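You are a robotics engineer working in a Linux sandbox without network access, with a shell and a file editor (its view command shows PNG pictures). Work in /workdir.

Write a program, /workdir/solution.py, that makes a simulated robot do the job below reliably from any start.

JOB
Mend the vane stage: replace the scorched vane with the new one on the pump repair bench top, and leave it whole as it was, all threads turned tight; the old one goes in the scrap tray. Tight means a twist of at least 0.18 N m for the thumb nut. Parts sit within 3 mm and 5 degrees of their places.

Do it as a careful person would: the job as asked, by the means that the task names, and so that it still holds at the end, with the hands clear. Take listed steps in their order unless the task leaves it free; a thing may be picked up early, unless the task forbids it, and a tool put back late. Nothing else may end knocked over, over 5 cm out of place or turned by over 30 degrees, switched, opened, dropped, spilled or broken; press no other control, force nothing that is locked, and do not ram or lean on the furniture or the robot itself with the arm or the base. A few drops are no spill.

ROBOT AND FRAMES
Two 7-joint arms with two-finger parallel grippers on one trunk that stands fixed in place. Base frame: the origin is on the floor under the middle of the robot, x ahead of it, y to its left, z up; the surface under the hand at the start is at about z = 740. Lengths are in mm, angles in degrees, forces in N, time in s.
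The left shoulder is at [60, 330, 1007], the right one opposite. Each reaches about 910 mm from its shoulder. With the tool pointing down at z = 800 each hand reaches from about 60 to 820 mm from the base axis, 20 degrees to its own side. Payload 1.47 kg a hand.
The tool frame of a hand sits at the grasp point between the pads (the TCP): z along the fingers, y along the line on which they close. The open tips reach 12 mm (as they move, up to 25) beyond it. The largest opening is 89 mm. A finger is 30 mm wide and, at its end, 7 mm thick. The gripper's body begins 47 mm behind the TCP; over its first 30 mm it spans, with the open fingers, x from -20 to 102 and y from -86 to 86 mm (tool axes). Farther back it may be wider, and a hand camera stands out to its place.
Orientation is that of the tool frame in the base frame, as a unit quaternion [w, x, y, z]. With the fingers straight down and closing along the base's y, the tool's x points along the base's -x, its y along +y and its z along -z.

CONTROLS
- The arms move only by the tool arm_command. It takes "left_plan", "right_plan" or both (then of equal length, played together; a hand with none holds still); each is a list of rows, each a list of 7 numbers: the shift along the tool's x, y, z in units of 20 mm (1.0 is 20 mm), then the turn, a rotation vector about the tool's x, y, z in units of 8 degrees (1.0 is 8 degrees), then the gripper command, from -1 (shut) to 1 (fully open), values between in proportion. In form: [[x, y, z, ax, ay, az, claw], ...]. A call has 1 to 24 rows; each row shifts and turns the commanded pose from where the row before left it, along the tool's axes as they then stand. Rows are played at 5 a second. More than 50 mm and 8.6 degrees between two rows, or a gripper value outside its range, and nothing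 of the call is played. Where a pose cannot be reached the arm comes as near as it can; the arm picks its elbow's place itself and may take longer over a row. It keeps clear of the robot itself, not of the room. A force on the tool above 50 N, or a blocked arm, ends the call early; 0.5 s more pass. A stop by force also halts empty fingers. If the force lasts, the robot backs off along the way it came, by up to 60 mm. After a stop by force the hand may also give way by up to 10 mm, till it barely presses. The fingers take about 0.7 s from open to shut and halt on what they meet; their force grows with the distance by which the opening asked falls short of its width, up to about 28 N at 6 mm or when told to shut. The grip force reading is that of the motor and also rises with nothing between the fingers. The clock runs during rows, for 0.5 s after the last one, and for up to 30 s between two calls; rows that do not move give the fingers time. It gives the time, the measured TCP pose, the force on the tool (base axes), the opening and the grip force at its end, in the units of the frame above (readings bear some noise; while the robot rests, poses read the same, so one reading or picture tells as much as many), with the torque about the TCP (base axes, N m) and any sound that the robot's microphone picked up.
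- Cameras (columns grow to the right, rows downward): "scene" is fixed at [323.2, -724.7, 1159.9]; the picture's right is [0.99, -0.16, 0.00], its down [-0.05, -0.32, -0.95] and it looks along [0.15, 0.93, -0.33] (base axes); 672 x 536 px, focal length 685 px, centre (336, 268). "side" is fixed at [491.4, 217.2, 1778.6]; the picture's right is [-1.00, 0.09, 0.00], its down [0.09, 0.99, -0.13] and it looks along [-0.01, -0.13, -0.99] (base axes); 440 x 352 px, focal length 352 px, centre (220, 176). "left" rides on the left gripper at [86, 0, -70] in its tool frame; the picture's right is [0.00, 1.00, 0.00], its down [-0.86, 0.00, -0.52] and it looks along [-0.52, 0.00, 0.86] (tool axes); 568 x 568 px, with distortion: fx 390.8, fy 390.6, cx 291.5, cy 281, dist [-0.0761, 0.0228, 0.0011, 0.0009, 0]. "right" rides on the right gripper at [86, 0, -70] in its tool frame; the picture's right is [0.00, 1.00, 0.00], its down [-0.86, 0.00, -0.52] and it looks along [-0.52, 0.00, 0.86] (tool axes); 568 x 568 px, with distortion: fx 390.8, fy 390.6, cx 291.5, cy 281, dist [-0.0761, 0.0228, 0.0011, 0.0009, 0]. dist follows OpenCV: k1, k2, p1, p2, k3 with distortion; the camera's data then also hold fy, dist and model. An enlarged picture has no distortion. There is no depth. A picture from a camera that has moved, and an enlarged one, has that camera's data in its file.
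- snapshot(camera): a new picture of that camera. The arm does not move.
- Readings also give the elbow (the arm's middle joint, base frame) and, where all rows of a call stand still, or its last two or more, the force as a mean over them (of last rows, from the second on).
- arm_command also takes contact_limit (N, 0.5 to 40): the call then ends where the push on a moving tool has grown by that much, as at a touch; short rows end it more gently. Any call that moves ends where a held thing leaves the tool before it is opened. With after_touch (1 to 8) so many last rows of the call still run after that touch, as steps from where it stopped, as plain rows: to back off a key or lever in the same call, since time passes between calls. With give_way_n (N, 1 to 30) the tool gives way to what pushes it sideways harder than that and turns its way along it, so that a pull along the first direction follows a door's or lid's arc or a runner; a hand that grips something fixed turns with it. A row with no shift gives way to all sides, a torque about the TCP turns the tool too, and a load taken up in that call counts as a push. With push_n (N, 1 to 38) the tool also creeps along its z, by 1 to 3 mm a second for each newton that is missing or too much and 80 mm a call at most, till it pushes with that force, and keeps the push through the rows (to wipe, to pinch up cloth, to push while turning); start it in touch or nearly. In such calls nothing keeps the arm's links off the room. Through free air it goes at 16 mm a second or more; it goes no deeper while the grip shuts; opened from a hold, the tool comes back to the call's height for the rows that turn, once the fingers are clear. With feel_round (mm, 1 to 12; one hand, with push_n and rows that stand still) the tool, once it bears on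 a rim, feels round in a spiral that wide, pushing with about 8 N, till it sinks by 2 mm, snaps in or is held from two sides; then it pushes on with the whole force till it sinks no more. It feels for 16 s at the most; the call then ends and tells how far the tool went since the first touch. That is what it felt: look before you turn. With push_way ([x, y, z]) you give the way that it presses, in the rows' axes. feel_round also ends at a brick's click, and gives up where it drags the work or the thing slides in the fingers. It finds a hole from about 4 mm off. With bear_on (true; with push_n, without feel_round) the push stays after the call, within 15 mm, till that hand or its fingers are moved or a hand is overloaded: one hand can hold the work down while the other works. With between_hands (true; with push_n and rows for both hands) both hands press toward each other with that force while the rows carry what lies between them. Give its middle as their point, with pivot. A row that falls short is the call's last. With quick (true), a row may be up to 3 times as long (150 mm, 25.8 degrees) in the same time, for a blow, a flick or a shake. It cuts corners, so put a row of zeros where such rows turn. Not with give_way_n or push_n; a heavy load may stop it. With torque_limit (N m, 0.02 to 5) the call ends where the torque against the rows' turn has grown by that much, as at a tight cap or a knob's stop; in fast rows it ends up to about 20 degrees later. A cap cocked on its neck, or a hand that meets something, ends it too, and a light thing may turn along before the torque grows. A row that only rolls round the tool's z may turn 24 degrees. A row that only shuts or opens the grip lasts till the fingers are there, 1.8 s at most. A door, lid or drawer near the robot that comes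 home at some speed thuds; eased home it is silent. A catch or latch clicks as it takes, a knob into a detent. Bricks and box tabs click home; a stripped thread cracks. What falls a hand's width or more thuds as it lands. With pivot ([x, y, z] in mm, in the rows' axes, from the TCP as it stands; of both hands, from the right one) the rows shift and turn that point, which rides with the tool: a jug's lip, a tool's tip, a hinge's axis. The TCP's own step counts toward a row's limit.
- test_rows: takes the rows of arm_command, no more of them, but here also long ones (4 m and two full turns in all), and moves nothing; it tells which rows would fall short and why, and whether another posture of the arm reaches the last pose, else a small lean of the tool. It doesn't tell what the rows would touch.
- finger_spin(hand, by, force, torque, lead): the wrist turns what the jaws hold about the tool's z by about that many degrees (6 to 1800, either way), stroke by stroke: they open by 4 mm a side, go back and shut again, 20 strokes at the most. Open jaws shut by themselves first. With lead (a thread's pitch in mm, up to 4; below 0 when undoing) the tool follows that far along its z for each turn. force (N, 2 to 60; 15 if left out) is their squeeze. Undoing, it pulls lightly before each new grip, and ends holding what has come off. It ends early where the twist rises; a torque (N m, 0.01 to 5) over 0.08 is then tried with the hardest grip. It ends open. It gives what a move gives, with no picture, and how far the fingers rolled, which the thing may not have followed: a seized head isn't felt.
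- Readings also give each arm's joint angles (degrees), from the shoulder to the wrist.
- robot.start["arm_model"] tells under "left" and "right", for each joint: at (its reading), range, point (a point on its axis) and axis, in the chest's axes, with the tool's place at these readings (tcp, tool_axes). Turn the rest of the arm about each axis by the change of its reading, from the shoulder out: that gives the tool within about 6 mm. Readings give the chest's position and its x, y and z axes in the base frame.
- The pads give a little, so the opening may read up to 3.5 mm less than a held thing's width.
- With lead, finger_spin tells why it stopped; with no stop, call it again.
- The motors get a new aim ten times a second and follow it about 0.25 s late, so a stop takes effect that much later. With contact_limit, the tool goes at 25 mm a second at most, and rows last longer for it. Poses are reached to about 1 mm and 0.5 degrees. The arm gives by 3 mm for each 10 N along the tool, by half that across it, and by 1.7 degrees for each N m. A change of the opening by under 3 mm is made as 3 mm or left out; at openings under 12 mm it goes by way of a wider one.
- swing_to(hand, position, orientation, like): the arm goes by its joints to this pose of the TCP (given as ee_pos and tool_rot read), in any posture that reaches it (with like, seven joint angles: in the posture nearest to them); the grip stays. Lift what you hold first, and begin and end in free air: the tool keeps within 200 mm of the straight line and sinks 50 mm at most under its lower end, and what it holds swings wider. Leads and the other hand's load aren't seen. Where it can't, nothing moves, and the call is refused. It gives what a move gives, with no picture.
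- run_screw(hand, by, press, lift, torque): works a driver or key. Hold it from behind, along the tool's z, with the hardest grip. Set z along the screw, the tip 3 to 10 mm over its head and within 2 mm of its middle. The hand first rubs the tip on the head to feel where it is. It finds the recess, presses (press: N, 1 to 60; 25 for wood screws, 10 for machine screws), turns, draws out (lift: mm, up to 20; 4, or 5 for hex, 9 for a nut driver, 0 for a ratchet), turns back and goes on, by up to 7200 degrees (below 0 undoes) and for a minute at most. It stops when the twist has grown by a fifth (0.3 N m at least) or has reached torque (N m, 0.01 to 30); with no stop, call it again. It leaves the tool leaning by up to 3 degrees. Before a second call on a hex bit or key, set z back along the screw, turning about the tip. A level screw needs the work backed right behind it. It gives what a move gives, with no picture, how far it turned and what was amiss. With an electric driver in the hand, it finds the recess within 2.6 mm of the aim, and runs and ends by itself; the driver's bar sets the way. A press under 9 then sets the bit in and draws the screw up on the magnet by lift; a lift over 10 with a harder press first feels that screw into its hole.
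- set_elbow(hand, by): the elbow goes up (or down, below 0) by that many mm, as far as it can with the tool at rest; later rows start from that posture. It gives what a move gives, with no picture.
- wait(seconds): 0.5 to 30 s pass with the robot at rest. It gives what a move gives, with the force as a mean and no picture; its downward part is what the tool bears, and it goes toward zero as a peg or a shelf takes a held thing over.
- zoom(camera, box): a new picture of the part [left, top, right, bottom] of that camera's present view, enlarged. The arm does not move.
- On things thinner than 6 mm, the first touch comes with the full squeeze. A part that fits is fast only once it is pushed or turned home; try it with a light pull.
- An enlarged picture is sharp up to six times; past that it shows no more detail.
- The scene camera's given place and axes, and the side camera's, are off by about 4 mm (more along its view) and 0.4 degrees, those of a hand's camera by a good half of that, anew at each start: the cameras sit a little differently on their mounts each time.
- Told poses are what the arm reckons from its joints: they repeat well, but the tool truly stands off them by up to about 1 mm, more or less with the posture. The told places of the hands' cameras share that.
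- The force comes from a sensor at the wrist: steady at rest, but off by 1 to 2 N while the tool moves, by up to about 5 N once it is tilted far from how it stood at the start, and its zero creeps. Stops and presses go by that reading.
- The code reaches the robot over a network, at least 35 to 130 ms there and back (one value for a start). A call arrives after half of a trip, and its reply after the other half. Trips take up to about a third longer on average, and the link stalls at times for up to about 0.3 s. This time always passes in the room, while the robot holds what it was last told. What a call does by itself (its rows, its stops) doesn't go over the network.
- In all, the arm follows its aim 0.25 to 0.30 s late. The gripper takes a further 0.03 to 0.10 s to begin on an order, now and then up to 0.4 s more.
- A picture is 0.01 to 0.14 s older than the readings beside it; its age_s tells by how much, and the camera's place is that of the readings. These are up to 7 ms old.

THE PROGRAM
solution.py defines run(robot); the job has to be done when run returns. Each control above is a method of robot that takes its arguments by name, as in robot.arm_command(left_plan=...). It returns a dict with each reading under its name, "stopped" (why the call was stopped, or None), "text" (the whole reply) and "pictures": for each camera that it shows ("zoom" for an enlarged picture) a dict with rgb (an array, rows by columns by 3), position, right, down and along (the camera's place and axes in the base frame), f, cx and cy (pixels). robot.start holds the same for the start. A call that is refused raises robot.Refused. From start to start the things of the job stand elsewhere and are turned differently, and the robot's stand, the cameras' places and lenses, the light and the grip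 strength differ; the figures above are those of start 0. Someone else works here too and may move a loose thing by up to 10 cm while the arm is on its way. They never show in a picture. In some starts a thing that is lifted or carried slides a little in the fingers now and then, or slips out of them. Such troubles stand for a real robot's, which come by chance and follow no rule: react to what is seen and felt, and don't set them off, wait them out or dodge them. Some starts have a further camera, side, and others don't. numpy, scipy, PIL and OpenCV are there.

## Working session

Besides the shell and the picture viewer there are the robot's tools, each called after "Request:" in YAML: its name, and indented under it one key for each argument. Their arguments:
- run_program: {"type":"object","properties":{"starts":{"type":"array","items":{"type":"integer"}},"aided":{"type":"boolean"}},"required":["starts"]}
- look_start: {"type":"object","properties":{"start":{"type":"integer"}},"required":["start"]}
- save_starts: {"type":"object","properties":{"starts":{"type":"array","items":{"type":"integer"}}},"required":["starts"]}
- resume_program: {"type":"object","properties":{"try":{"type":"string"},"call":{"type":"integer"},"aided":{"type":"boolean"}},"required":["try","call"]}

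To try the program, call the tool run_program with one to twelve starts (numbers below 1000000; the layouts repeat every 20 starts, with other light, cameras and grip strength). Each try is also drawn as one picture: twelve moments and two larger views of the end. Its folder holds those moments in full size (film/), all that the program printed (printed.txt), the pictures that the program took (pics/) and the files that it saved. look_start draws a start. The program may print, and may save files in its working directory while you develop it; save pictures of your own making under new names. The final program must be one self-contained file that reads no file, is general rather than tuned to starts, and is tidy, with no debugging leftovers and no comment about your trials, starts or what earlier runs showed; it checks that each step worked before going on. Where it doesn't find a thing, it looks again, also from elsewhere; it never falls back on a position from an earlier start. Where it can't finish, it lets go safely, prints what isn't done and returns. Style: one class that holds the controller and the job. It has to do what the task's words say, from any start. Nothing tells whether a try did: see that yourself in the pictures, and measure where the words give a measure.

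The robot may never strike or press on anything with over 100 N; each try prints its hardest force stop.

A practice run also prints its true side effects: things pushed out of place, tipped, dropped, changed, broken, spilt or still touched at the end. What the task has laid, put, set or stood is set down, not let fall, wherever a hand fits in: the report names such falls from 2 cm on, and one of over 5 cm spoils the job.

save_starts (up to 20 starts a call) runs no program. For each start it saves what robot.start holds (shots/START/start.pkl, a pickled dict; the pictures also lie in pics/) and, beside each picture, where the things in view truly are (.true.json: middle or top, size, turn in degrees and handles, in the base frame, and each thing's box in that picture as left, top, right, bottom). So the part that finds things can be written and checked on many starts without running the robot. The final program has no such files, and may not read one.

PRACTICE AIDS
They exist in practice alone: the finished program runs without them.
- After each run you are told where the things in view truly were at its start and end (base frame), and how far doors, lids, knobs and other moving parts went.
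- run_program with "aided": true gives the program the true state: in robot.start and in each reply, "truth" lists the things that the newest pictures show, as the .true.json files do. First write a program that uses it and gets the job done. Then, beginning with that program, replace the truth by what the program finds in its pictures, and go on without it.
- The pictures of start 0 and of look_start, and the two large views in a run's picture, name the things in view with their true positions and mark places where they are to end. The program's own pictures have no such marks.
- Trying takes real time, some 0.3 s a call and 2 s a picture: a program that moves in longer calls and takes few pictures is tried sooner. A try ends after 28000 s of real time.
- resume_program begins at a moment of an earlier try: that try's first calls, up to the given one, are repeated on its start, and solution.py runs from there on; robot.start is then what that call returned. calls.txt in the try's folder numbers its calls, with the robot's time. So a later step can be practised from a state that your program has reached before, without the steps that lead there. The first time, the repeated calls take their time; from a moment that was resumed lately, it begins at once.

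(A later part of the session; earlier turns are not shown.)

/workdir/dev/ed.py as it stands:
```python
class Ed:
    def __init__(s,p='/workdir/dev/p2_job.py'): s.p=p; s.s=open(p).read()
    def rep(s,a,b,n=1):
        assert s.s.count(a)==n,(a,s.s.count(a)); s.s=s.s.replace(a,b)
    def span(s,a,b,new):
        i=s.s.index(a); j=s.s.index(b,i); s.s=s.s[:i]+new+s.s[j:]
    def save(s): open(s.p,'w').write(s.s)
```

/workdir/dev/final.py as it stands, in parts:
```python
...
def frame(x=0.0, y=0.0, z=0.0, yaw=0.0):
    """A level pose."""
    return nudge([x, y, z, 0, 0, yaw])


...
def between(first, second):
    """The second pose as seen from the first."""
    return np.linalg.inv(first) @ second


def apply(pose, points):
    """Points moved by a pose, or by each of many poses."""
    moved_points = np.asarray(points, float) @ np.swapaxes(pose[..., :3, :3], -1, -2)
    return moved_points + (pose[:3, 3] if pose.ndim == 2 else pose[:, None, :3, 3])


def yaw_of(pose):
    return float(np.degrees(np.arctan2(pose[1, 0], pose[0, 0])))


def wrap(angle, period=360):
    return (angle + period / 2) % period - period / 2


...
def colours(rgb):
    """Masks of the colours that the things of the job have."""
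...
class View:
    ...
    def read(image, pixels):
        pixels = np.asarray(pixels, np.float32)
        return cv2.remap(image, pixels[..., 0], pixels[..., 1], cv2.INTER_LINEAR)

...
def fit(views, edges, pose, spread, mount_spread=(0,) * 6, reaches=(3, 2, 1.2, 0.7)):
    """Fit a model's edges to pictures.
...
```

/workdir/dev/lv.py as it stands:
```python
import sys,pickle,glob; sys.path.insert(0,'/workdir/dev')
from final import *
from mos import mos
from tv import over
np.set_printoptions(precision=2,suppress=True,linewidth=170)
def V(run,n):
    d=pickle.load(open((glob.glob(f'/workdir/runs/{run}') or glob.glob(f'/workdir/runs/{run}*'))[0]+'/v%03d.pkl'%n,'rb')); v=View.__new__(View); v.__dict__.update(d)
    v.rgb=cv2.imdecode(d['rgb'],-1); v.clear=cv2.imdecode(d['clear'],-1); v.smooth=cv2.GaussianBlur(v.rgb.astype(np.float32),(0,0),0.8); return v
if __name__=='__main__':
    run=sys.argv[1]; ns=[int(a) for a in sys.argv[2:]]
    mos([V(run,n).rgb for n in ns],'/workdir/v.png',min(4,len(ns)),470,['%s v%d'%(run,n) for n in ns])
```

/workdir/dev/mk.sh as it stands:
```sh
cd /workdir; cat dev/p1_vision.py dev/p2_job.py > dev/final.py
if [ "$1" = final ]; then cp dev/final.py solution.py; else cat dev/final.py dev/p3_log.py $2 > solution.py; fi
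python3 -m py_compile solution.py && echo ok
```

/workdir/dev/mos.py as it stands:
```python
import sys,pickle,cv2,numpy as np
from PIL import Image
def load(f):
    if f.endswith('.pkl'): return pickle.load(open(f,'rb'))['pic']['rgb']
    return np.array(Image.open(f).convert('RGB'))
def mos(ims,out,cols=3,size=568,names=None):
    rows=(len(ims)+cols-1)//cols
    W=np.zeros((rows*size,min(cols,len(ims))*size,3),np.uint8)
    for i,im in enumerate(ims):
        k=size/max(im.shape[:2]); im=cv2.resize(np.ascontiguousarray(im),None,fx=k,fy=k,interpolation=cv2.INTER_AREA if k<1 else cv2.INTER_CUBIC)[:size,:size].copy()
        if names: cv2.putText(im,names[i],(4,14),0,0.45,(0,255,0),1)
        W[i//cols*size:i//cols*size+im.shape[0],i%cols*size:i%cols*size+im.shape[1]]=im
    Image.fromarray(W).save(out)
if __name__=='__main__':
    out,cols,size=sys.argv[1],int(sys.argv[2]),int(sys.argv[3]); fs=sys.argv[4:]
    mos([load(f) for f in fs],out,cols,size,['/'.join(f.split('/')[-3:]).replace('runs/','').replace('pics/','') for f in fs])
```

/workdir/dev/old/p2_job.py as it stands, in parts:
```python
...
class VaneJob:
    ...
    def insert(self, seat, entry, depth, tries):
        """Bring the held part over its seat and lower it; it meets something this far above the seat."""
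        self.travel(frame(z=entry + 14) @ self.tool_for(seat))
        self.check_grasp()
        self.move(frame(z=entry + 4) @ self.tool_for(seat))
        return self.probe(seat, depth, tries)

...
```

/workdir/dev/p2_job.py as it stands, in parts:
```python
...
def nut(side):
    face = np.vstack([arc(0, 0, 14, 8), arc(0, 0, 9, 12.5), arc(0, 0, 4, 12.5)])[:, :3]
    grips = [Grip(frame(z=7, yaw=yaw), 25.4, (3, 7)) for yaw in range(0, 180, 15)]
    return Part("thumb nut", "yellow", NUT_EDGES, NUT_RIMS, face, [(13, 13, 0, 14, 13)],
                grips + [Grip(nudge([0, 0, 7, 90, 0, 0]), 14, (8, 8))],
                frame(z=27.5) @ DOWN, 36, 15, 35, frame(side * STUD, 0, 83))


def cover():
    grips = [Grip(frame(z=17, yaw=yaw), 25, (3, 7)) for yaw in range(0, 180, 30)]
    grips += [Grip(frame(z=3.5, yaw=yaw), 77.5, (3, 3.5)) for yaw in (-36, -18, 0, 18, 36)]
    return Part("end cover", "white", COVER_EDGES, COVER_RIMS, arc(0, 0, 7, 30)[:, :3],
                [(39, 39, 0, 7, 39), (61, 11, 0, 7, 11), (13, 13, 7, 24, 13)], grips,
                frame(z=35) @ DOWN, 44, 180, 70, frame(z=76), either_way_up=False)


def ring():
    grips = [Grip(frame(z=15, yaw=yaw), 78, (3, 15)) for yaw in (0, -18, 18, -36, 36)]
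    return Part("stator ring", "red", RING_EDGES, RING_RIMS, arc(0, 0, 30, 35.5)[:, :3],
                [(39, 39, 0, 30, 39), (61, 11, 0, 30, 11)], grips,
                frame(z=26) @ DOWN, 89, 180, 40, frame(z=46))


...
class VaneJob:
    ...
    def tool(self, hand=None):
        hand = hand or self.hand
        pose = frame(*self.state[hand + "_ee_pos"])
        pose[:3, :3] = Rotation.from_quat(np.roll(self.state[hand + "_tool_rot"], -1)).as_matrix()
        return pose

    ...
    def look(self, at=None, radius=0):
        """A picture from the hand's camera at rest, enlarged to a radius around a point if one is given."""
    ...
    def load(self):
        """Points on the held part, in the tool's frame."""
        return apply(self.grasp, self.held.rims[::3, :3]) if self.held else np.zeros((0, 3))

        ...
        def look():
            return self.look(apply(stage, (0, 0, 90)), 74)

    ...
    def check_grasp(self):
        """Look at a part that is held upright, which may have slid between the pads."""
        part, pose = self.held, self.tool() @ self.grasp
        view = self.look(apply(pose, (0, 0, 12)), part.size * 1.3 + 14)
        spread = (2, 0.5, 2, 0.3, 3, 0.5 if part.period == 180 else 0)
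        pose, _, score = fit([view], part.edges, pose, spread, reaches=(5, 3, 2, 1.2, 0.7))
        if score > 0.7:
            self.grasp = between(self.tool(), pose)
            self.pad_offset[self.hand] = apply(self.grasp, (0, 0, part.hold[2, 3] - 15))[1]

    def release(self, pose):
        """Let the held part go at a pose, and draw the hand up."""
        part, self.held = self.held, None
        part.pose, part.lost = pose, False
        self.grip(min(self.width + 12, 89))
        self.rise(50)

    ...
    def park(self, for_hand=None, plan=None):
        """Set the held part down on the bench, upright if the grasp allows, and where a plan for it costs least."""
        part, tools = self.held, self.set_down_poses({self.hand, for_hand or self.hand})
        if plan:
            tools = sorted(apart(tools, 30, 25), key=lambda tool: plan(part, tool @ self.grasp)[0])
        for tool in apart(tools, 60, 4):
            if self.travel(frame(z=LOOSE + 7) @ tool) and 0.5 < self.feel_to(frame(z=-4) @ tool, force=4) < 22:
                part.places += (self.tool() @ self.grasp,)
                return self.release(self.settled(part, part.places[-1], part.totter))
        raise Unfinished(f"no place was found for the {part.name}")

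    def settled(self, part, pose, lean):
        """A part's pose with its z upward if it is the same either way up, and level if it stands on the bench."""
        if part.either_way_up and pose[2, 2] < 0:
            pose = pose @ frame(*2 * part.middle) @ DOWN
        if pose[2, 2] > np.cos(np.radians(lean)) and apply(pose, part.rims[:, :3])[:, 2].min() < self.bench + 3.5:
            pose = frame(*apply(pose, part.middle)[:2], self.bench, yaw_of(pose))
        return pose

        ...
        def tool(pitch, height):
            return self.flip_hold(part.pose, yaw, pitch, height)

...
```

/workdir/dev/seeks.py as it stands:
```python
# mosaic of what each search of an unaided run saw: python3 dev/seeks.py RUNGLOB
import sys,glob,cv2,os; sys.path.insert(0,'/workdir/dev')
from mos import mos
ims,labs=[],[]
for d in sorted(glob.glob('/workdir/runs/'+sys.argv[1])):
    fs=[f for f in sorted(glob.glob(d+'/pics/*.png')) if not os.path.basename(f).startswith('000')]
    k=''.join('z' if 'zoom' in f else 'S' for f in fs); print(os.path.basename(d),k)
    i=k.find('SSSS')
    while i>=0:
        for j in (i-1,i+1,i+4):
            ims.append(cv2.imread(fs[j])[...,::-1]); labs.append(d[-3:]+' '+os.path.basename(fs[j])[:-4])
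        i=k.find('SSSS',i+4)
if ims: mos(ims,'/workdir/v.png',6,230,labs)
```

```bash
cd /workdir; python3 dev/seeks.py '057_*'; cp v.png v_seek.png; python3 - <<'E'
import sys,glob,cv2,os; sys.path.insert(0,'/workdir/dev')
from mos import mos
from final import colours
ims,labs=[],[]
for d in sorted(glob.glob('/workdir/runs/057_*')):
    fs=sorted(glob.glob(d+'/pics/*zoom.png')); best=None
    for f in fs[len(fs)//2:]:
        im=cv2.imread(f)[...,::-1].copy(); c=colours(im); h,w=c['red'].shape
        mid=(slice(h*3//10,h*7//10),slice(w*3//10,w*7//10))
        if c['red'].mean()>0.06 and c['orange'][mid].mean()>0.02 and c['white'][mid].mean()<0.9: best=f
    ims.append(cv2.imread(best)[...,::-1]); labs.append(d[-3:]+' '+os.path.basename(best)[:3])
mos(ims,'/workdir/v.png',6,230,labs)
E
```

```text
057_start112 zzzzzzzzzzzzSzzzzzzzzzzzzzzzSSzzzzzzzSSSSzzzzzzzzzzzzzzzzzzzzz
057_start113 zzzzzzzzzzzzSzzzzzzzzzzzzzzzSSzzzzzzzzzzzzzzzzzz
057_start114 zzzzzzzzzzzzSzzzzzzzzzzzzzzSSzzzzzzzzzzzzzzzzzz
057_start115 zzzzzzzzzzzzSzzzzzzzzzzzzSSSSzzzzzzzzSSzzzzzzzzzzzzzzzzzz
057_start116 zzzzzzzzzzzzSzzzzzzzzzzzzzzzzSSzzzzzzSSSSzzzzzzzzzzzzzzzzzzz
057_start117 zzzzzzzzzzzzSzzzzzzzzzzzzzzSSzzzzzzzzzzzzzzzzzz
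057_start118 zzzzzzzzzzzzSzzzzzzzzzzzzzzzzSSzzzzzzzzzzzzzzzzzz
057_start119 zzzzzzzzzzzzSzzzzzzzzzzzzzzSSzzzzzzzzzzzzzzzzzz
057_start120 zzzzzzzzzzzzSzzzzzzzzzzzzzzSSzzzzzzzzzzzzzzzzzz
057_start124 zzzzzzzzzzzzSzzzzzzzzzzzzzzSSzzzzzzzzzzzzzzzzzz
057_start127 zzzzzzzzzzzzSzzzzzzzzzzzzzzSSzzzzzzzzzzzzzzzzzz
057_start129 zzzzzzzzzzzzSzzzzzzzzzzzSSSSzzzzzzzzSSzzzzzzzzzzzzzzzzzSSSSzzzzzzzz
```

View /workdir/v.png

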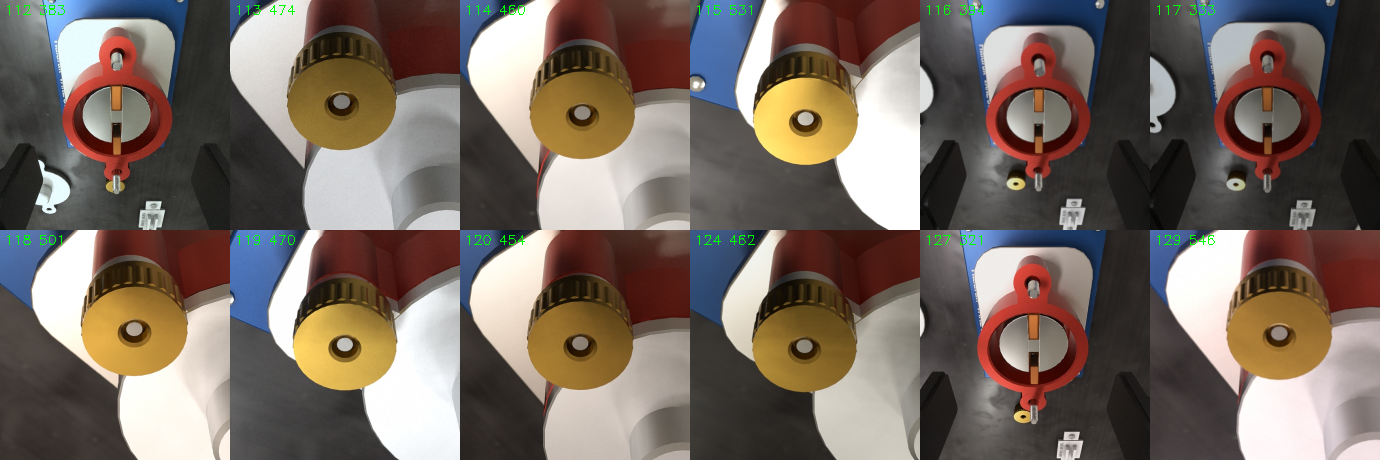

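View /workdir/v_seek.png

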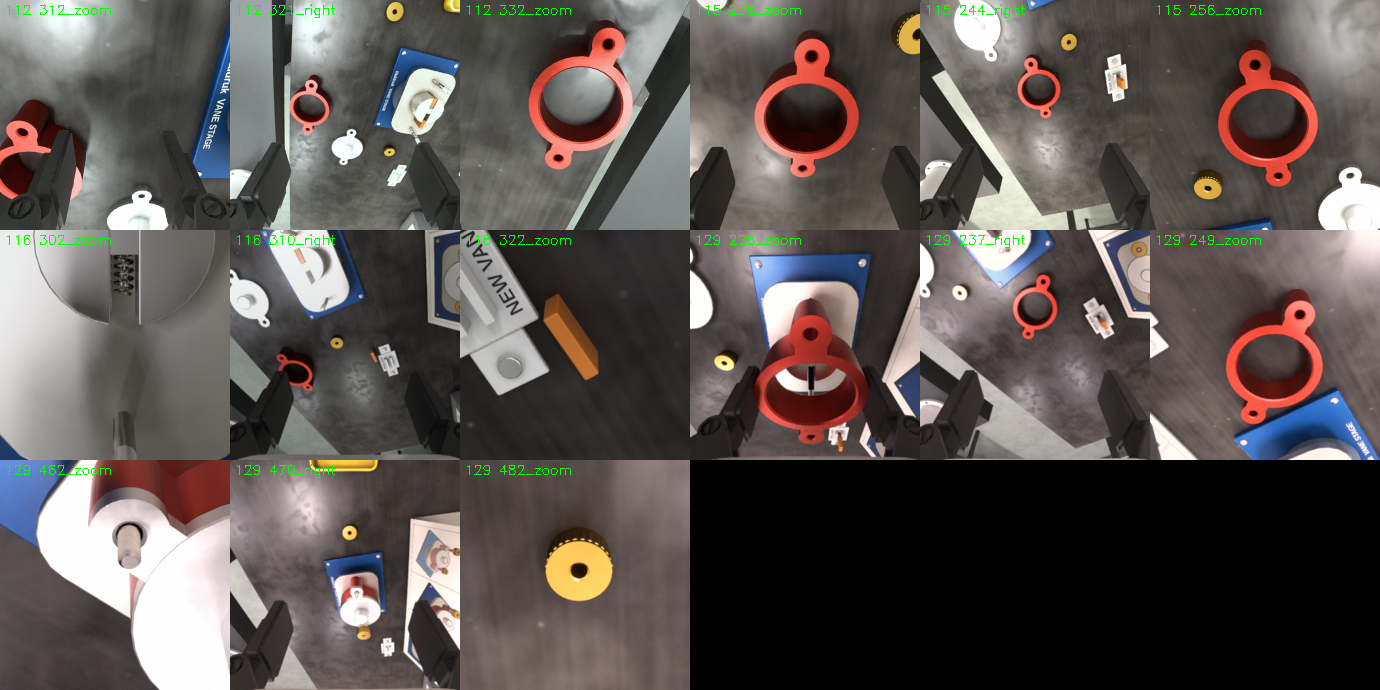

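```bash
cd /workdir; cp solution.py dev/final_057.py; python3 - <<'E'
import sys,glob,cv2,os; sys.path.insert(0,'/workdir/dev')
from mos import mos
fs=sorted(glob.glob('/workdir/runs/057_start120/pics/*zoom.png'))[-12:-7]+[f for f in sorted(glob.glob('/workdir/runs/057_start115/pics/*zoom.png')) if 195<int(os.path.basename(f)[:3])<240][-5:]
mos([cv2.imread(f)[...,::-1] for f in fs],'/workdir/v.png',5,260,[f.split('/')[-3][-3:]+' '+os.path.basename(f)[:3] for f in fs])
E
sh dev/mk.sh
```

```text
ok
```

View /workdir/v.png

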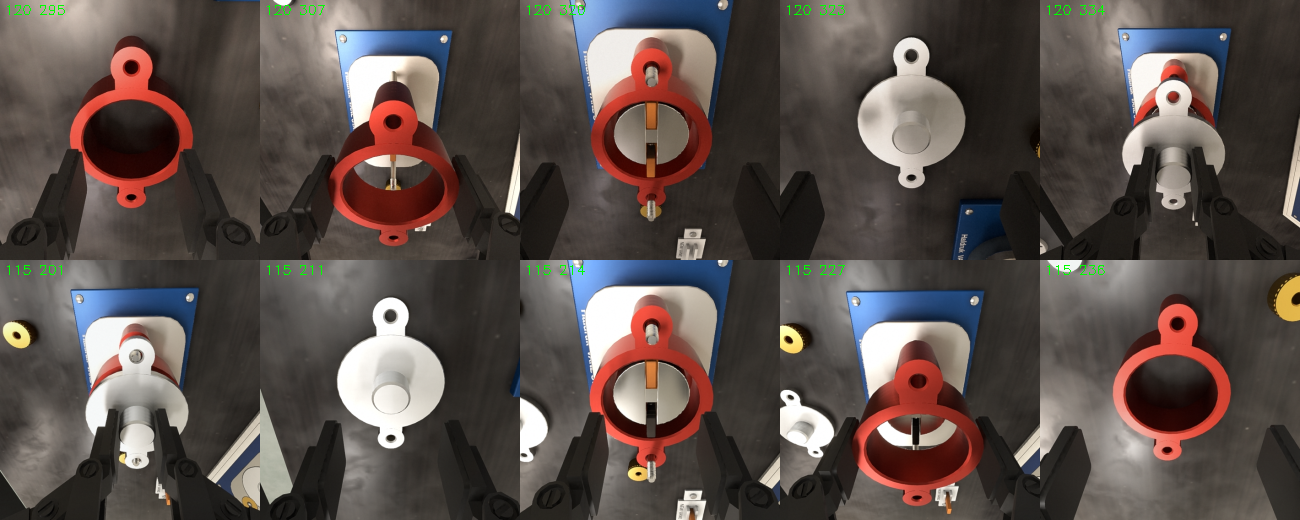

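Request:
run_program:
  starts: [115]
  aided: true

```text
start 115: the program ran to its end; ended at 948 s after 610 calls; force stops 0; side effects: none; picture: runs/058_start115/film.png
truly, at the start (base frame, mm): vane middle [556.0, -200.0, 758.0], turned -90.0 degrees; stator ring middle [496.0, 50.0, 801.0], turned -90.0 degrees; end cover middle [496.0, 50.0, 828.0], turned -90.0 degrees; thumb nut middle [496.0, 100.0, 830.0], turned -90.0 degrees; thumb nut middle [496.0, 0.0, 830.0], turned -90.0 degrees; scrap top [438.0, 266.0, 744.0], turned -122.0 degrees; scrap tray middle [438.0, 266.0, 752.0], turned -122.0 degrees; vane stage leaflet middle [772.0, -3.0, 873.0], turned -105.0 degrees
truly, at the end (base frame, mm): vane middle [496.0, 29.0, 800.0], turned -90.0 degrees; vane middle [496.0, 71.0, 800.0], turned -90.0 degrees; stator ring middle [496.0, 51.0, 801.0], turned -90.0 degrees; end cover middle [496.0, 50.0, 828.0], turned -90.0 degrees; thumb nut middle [496.0, 100.0, 830.0], turned 91.0 degrees; thumb nut middle [496.0, 0.0, 830.0], turned 83.0 degrees; scorched vane middle [440.0, 261.0, 758.0], turned -90.0 degrees; scrap top [438.0, 266.0, 744.0], turned -122.0 degrees; scrap tray middle [438.0, 266.0, 752.0], turned -122.0 degrees

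end t 947.9 real 430 short 0 unwind 1 lost 0 seek 0
```

```bash
cd /workdir; grep -nE "^ *[0-9.]+ > " runs/058_start115/log.txt | cut -c1-80; grep -nE "take_back|flip|run_down|tighten =|nut_rise" runs/058_start115/log.txt | cut -c1-150
```

```text
13:  77.1 > undo right thumb nut
23: 172.8 > undo right thumb nut
33: 270.2 > take_off right end cover
55: 323.9 > take_off right stator ring
67: 352.9 > take_out_vane right
82: 400.1 > put_in_vane left
96: 449.9 > put_on right stator ring
189: 699.2 > put_on right end cover
202: 730.0 > screw_on right thumb nut
218: 838.2 > screw_on right thumb nut
14:  81.3  nut_rise thumb nut = 0.37 q0.91 s0.97
24: 176.8  nut_rise thumb nut = 0.29 q0.98 s0.85
214: 823.6  run_down thumb nut 6.00 = True 
216:0.01 0.12 0.13 0.18 0.19 0.24 0.25 0.32 0.38  833.6  tighten = True 
217: 838.2  nut_rise thumb nut = 0.15 q1.00 s0.92
230: 927.0  run_down thumb nut 6.00 = True 
232:0.00 0.25 0.20 0.16 0.08 0.02 0.21 0.36 0.39  937.1  tighten = True 
233: 941.9  nut_rise thumb nut = 0.13 q0.98 s0.86
```

```bash
cd /workdir; sed -n 33,54p runs/058_start115/log.txt | cut -c1-170; sed -n 96,150p runs/058_start115/log.txt | cut -c1-170
```

```text
 270.2 > take_off right end cover
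 274.1  part_in v19 end cover <496.9 48.5 816.3 y90.0> 18 = <497.1 48.0 816.3 y89.9> q0.79 s1.00
 281.0  feel_to <497.1 48.0 851.3 y89.9> = -0.64  at <497.2 48.3 850.7 y90.0> F [-0.1, -0.4, -0.1] w 44.0
 283.5  close_on end cover <497.1 48.0 816.3 y89.9> grip25 = True  at <497.0 48.4 851.1 y90.0 t0.0,0.3> F [-1.1, 0.4, 0.2] w 26.0
 284.6   feel_to <497.1 48.0 859.3 y89.9> 14 = 0.34  at <496.7 48.0 859.0 y89.8> F [-0.1, -0.3, -1.4] w 26.0
 284.6  lift = True 
 285.8  TRUE end cover [ -0.5   1.7 -22.9] -90.0 0 [824.0, 848.0]
 285.8  fit (v20) <497.1 48.9 823.9 y90.0 t0.1,0.5> d [ 1.33 -0.45 -0.34  0.04  0.39  0.25] q0.86
 285.8  > park right
 294.9   feel_to <346.3 -27.4 771.2 y89.9 t0.0,0.7> = 8.22  at <345.8 -26.3 779.4 y90.1 t-0.0,0.8> F [0.1, -0.9, 0.4] w 26.0
 294.9   > release right <346.5 -25.3 744.4 y90.1>
 300.2  part_in v21 end cover <346.5 -25.3 744.4 y90.1> 18 = <346.8 -25.7 740.7 y94.8> q0.75 s1.00
 305.3  feel_to <346.8 -25.7 775.7 y94.8> = -0.42  at <346.5 -25.7 775.3 y94.4> F [0.3, -0.7, 0.0] w 44.0
 308.0  close_on end cover <346.8 -25.7 740.7 y94.8> grip25 = True  at <346.6 -25.8 775.4 y94.4> F [0.6, -0.2, 0.0] w 26.0
 309.3   feel_to <346.8 -25.7 789.7 y94.8> 14 = -0.27  at <347.4 -26.3 790.0 y94.4> F [0.0, -0.5, -1.4] w 26.0
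 309.3  lift = True 
 310.4  TRUE end cover [ -0.4   1.3 -23.7] -85.0 0 [754.0, 778.0]
 310.4  fit (v22) <347.8 -26.3 753.8 y94.8 t-0.2,0.7> d [-0.06  0.24 -1.55 -0.03  0.67  0.03] q0.87
 310.4  > park right
 318.7   feel_to <346.6 -72.0 772.1 y94.8 t-0.2,0.5> = 3.18  at <346.2 -72.1 775.3 y94.5 t-0.2,0.6> F [-0.3, -1.2, 1.7] w 26.0
 318.7   > release right <346.5 -71.5 740.3 y94.9>
 323.9  part_in v23 end cover <346.5 -71.5 740.3 y94.9> 18 = <346.8 -71.8 740.0 y94.9> q0.85 s1.00
 449.9 > put_on right stator ring
 453.4  part_in v38 stator ring <422.2 -161.7 740.5 y90.2> 18 = <422.3 -161.6 740.7 y90.2> q0.97 s1.00
 458.8  feel_to <422.3 -161.6 766.7 y90.2> = 0.02  at <422.2 -161.2 766.7 y90.1> F [0.1, -0.1, 0.0] w 88.8
 461.4  close_on stator ring <422.3 -161.6 740.7 y90.2> grip78 = True  at <421.9 -161.2 766.9 y90.2> F [0.3, 0.2, -0.4] w 78.0
 462.6   feel_to <422.3 -161.6 780.7 y90.2> 14 = 0.40  at <421.9 -161.4 780.3 y90.2> F [0.3, -0.2, -2.1] w 78.0
 462.6  lift = True 
 462.6  > onto_studs right <496.9 48.5 786.3 y90.0>
 466.9   TRUE stator ring [ -0.4   0.8 -17.6] -88.0 0 [843.0, 873.0]
 466.9   fit (v39) <496.3 47.8 846.8 y91.8 t-0.0,3.5> d [-0.93  0.22 -2.81  0.05  3.39  1.62] q0.46
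 470.0   feel_to <496.1 48.9 809.5 y90.0> 6 = 56.49  at <496.2 49.4 866.0 y90.0> F [0.6, -0.1, -1.9] w 78.0
 473.2   feel_to <496.1 50.2 809.5 y90.0> 6 = 56.58  at <496.4 50.2 866.1 y89.8 t0.0,0.6> F [1.7, 1.5, -2.3] w 78.0
 478.9   feel_to <496.1 47.6 809.5 y90.0> 6 = 49.36  at <496.1 50.6 858.8 y89.7 t0.3,0.5> F [0.7, -0.4, -2.5] w 78.0
 485.6   feel_to <494.8 48.9 809.5 y90.0> 6 = 8.50  at <495.7 48.5 818.0 y89.5 t0.2,0.4> F [3.3, 1.3, -2.4] w 78.0
 492.7   feel_to <497.4 48.9 809.5 y90.0> 6 = 8.26  at <496.2 48.8 817.7 y90.4 t-0.3,0.3> F [-2.6, 0.9, -1.2] w 78.0
 497.5   feel_to <496.1 51.5 809.5 y90.0> 6 = 8.19  at <496.7 50.3 817.6 y90.1 t-0.4,-0.2> F [-4.0, -2.8, -1.0] w 78.0
 503.6   feel_to <496.1 46.3 809.5 y90.0> 6 = 8.28  at <496.5 48.5 817.5 y90.1 t0.2,0.9> F [-0.3, 0.6, -2.0] w 78.0
 506.3    feel_to <496.5 48.5 846.2 y90.1 t0.2,0.9> 14 = 0.01  at <495.8 48.5 846.2 y90.1 t0.2,0.9> F [0.2, 0.1, -2.1] w 78.0
 506.3   lift = True 
 506.3   > park right
 516.2    feel_to <316.1 168.9 762.5 y90.1> = 8.69  at <316.0 168.9 771.2 y90.2 t-0.1,0.4> F [0.0, -0.1, -2.2] w 78.0
 516.2    > release right <316.9 168.6 745.0 y90.2>
 518.4  onto_studs = False 
 521.9  seen_at stator ring <496.9 48.5 786.3 y90.0> (1,1,1,1,1,1) = None q0.25 s-1.00
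 521.9  > take_off right stator ring
 525.5   part_in v41 stator ring <316.9 168.6 745.0 y90.2> 18 = <317.0 168.6 740.8 y90.0> q0.94 s1.00
 533.2   feel_to <317.0 168.6 766.8 y90.0> = -0.91  at <317.0 167.9 765.9 y90.0> F [0.1, -0.2, 0.1] w 88.4
 535.8   close_on stator ring <317.0 168.6 740.8 y90.0> grip78 = True  at <316.9 168.0 766.4 y90.0> F [0.3, -0.3, 0.1] w 78.0
 537.0    feel_to <317.0 168.6 780.8 y90.0> 14 = 0.33  at <316.9 167.6 780.5 y90.0> F [0.0, -0.2, -2.3] w 78.0
 537.0   lift = True 
 538.1   TRUE stator ring [ -0.1   1.9 -11.7] -90.0 0 [754.0, 784.0]
 538.1   fit (v42) <318.0 168.7 754.9 y89.9> d [ 0.56 -0.2  -0.05 -0.08  0.06 -0.05] q0.95
 538.1   > park right
 547.0    feel_to <316.1 167.9 762.1 y90.0> = 3.85  at <316.4 167.6 766.0 y90.0> F [0.5, 0.1, -2.3] w 78.0
 547.0    > release right <317.3 168.2 740.3 y89.9>
 551.2   part_in v43 stator ring <317.3 168.2 740.3 y89.9> 18 = <317.1 168.2 740.5 y89.9> q0.94 s1.00
 551.2  > put_in_vane right
 556.4    slot_in v44 (<496.9 48.5 740.3 y90.0>,<496.9 48.5 740.3 y-90.0>) = <497.2 48.0 740.3 y90.0> q0.92 s-1.00
 559.5    slot_in v45 (<497.2 48.0 740.3 y90.0>) = <496.4 48.2 740.3 y90.2> q0.92 s-1.00
 559.5   find_slot new vane = <496.5 26.8 786.3 y90.2> 
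 561.7   vane_at new vane <496.5 26.8 786.3 y90.2> = True q0.95 s1.00
 565.7  part_in v47 stator ring <317.1 168.2 740.5 y89.9> 18 = <317.4 168.5 740.7 y89.9> q0.97 s1.00
 573.7  feel_to <317.4 168.5 766.7 y89.9> = -0.45  at <317.0 169.0 766.2 y89.7> F [0.0, 0.1, -0.2] w 88.4
 576.3  close_on stator ring <317.4 168.5 740.7 y89.9> grip78 = True  at <316.7 168.8 766.3 y89.7> F [-0.1, 0.0, -0.3] w 78.0
 577.6   feel_to <317.4 168.5 780.7 y89.9> 14 = 0.36  at <317.6 168.8 780.3 y89.7> F [0.3, -0.2, -2.1] w 78.0
 577.6  lift = True 
 577.6  > onto_studs right <496.9 48.5 786.3 y90.0>
 581.4   TRUE stator ring [  0.    0.2 -15.5] -87.0 0 [844.0, 874.0]
 581.4   fit (v48) <496.1 45.1 845.8 y92.5 t0.3,4.4> d [-3.03  0.68 -2.72  0.4   4.26  2.53] q0.41
 584.5   feel_to <496.1 48.8 808.9 y89.8> 6 = 56.77  at <495.9 49.3 865.7 y89.7> F [0.5, -0.2, -2.4] w 77.5
 588.3   feel_to <496.1 50.1 808.9 y89.8> 6 = 56.55  at <498.1 51.2 865.5 y89.4> F [3.0, 2.4, -2.7] w 77.5
 589.2   #   F [8.9, 9.5, -5.8] w 77.5 [497.9, 50.8, 866.4] J [20.0, 28.2, 24.6, 99.0, -13.8, 54.8, -39.6]
 594.0   feel_to <496.1 47.5 808.9 y89.8> 6 = 49.85  at <497.9 51.5 858.6 y89.4 t0.8,0.8> F [0.9, 2.6, -2.6] w 77.5
 594.9   #   F [9.0, 9.2, -5.9] w 78.0 [496.7, 49.9, 861.3] J [20.1, 28.6, 24.5, 99.2, -13.8, 54.6, -39.6]
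 596.9   feel_to <494.8 48.8 808.9 y89.8> 6 = 51.62  at <496.7 50.2 860.5 y89.2 t0.2,0.5> F [1.5, 2.6, -3.5] w 78.0
 603.0   feel_to <497.4 48.8 808.9 y89.8> 6 = 50.29  at <497.4 50.4 859.2 y89.7 t0.5,0.8> F [1.0, 1.1, -2.7] w 78.0
```

```bash
cd /workdir; cat > dev/t13.py <<'E'
from lv import *
import re,os
from multiprocessing import Pool
P={'thumb nut':nut(1),'end cover':cover(),'stator ring':ring()}
cases=[]
for f in sorted(glob.glob('/workdir/runs/0[345][0-9]_*/log.txt')):
    if int(f.split('/')[-2][:3])<39: continue
    for m in re.finditer(r'fit \(v(\d+)\) <.*q([\d.]+)\n',open(f).read()): cases.append((f.split('/')[-2],int(m[1]),float(m[2])))
def err(part,pose,t):
    mid=apply(pose,(0,0,{'thumb nut':7,'end cover':12,'stator ring':15}[part.name]))
    return np.r_[mid-np.array(t['centre']), wrap(yaw_of(pose)-t['yaw'],180) if part.period==180 else 0]
def one(c):
    v=V(c[0],c[1])
    if v.held not in P or not v.truth: return None
    part=P[v.held]; pose=v.tool@v.grasp
    ts=[t for t in v.truth if t['name']==v.held and np.linalg.norm(np.array(t['centre'])-v.tool[:3,3])<50]
    if not ts: return None
    spread=(2,0.5,2,0.3,3,0.5 if part.period==180 else 0)
    a=fit([v],part.edges,pose,spread,reaches=(5,3,2,1.2,0.7))
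    if a[2]>0.8: return (c,v.held,err(part,pose,ts[0]),a[2],err(part,a[0],ts[0]),a[2],err(part,a[0],ts[0]))
    spread=(2,0.5,2,0.3,3,2 if part.period==180 else 0)
    b=max([a]+[fit([v],part.edges,frame(z=-z)@pose@frame(yaw=y),spread,reaches=(5,3,2,1.2,0.7)) for z in (0,6) for y in (0,-4,4)],key=lambda r:r[2])
    return (c,v.held,err(part,pose,ts[0]),a[2],err(part,a[0],ts[0]),b[2],err(part,b[0],ts[0]))
if __name__=='__main__':
    with Pool(os.cpu_count()) as p: R=[r for r in p.map(one,cases) if r]
    print(len(cases),len(R)); np.set_printoptions(precision=1)
    for n in P:
        G=[r for r in R if r[1]==n]; print(n,len(G),'first<=.8:',sum(r[3]<=.8 for r in G),'first<=.7',sum(r[3]<=.7 for r in G),'second<=.7',sum(r[5]<=.7 for r in G), 'std good',np.std([r[4] for r in G if r[3]>.8],0))
    for r in R:
        if r[3]<=0.7 or r[5]>r[3]+0.08: print(r[0][0],r[0][1],r[1][:6],'prior',r[2],'q%.2f'%r[3],r[4],'q%.2f'%r[5],r[6])
E
cd dev; nproc; OMP_NUM_THREADS=1 timeout 550 python3 t13.py
```

```text
2
479 446
thumb nut 146 first<=.8: 0 first<=.7 0 second<=.7 0 std good [1.  0.9 0.6 0. ]
end cover 147 first<=.8: 0 first<=.7 0 second<=.7 0 std good [0.9 0.9 0.7 0.2]
stator ring 153 first<=.8: 5 first<=.7 5 second<=.7 1 std good [0.9 1.  0.7 0.2]
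039_start13 22 stator prior [-0.9 -0.9 12.8 -0.2] q0.12 [-1.4 -4.3 10.2  0.9] q0.44 [-0.9 -2.   3.2 -0.3]
043_start53 69 stator prior [1.1 0.6 5.5 3.1] q0.43 [1.2 0.5 3.8 1.9] q0.96 [1.3 0.3 0.6 0.2]
047_start69 63 stator prior [-0.4  0.5  3.2 -3. ] q0.46 [-0.4  0.9  1.7 -0.3] q0.93 [-0.4  1.3 -1.  -0.2]
058_start115 39 stator prior [ 1.3 -1.2  6.4 -1.8] q0.45 [ 1.2 -1.3  3.7 -0.2] q0.93 [ 1.2 -0.9  0.9 -0.2]
058_start115 48 stator prior [ 0.8 -0.5  4.9 -3.1] q0.42 [ 0.1 -2.9  1.7 -0.6] q0.94 [ 0.8 -1.   0.2  0.4]
```

```bash
cd /workdir; python3 - <<'E'
import sys; sys.path.insert(0,'dev')
from ed import Ed
e=Ed()
e.span('''        """Look at a part that is held upright, which may have slid between the pads."""''','''    def release(self, pose):''','''        """Look at a part that is held upright, which may have slid and turned between the pads."""
        part, pose = self.held, self.tool() @ self.grasp
        view = self.look(apply(pose, (0, 0, 12)), part.size * 1.3 + 14)
        spread = (2, 0.5, 2, 0.3, 3, 1.5 if part.period == 180 else 0)
        for guess in (pose @ frame(z=-slide, yaw=turn) for slide in (0, 6, 12) for turn in (0, -4, 4)):
            found, _, score = fit([view], part.edges, guess, spread, reaches=(5, 3, 2, 1.2, 0.7))
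            if score > 0.75:
                self.grasp = between(self.tool(), found)
                self.pad_offset[self.hand] = apply(self.grasp, (0, 0, part.hold[2, 3] - 15))[1]
                return

''')
e.rep('''                part.places += (self.tool() @ self.grasp,)
                return self.release(self.settled(part, part.places[-1], part.totter))
''','''                pose = frame(z=self.bench - apply(self.tool(), self.load())[:, 2].min()) @ self.tool() @ self.grasp
                part.places += (pose,)
                return self.release(self.settled(part, pose, part.totter))
''')
e.save()
t=Ed('dev/t13.py')
t.span("    if a[2]>0.8: return","    return (c,v.held,err(part,pose,ts[0]),a[2],err(part,a[0],ts[0]),b[2]","""    spread=(2,0.5,2,0.3,3,1.5 if part.period==180 else 0)
    for g in (pose @ frame(z=-slide, yaw=turn) for slide in (0, 6, 12) for turn in (0, -4, 4)):
        b=fit([v],part.edges,g,spread,reaches=(5,3,2,1.2,0.7))
        if b[2]>0.75: break
""")
t.rep("np.std([r[4] for r in G if r[3]>.8],0))","np.std([r[4] for r in G if r[3]>.8],0),np.std([r[6] for r in G if r[5]>.75],0), abs(np.array([r[6] for r in G if r[5]>.75])).max(0))")
t.save()
E
sh dev/mk.sh; cd dev; OMP_NUM_THREADS=1 timeout 550 python3 t13.py
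```

```text
ok
479 446
thumb nut 146 first<=.8: 0 first<=.7 0 second<=.7 0 std good [1.  0.9 0.6 0. ] [1.  0.9 0.6 0. ] [2.7 2.6 3.6 0. ]
end cover 147 first<=.8: 0 first<=.7 0 second<=.7 0 std good [0.9 0.9 0.7 0.2] [0.9 0.9 0.7 0.2] [2.2 2.1 3.1 0.5]
stator ring 153 first<=.8: 5 first<=.7 5 second<=.7 0 std good [0.9 1.  0.7 0.2] [0.9 1.  0.7 0.2] [2.4 2.4 3.6 0.6]
039_start13 22 stator prior [-0.9 -0.9 12.8 -0.2] q0.12 [-1.4 -4.3 10.2  0.9] q0.90 [-0.8 -0.9 -0.  -0.2]
043_start53 69 stator prior [1.1 0.6 5.5 3.1] q0.43 [1.2 0.5 3.8 1.9] q0.96 [1.3 0.3 0.6 0.2]
047_start69 63 stator prior [-0.4  0.5  3.2 -3. ] q0.46 [-0.4  0.9  1.7 -0.3] q0.92 [-0.4  1.3 -1.  -0.2]
058_start115 39 stator prior [ 1.3 -1.2  6.4 -1.8] q0.45 [ 1.2 -1.3  3.7 -0.2] q0.93 [ 1.2 -0.9  0.9 -0.2]
058_start115 48 stator prior [ 0.8 -0.5  4.9 -3.1] q0.42 [ 0.1 -2.9  1.7 -0.6] q0.94 [ 0.8 -1.   0.2  0.4]
```

```bash
cd /workdir; (cat dev/e8.py; echo "_SEED=5") > /tmp/x.py; sh dev/mk.sh dev /tmp/x.py; awk 'length>120' dev/final.py | wc -l
```

```text
ok
0
```

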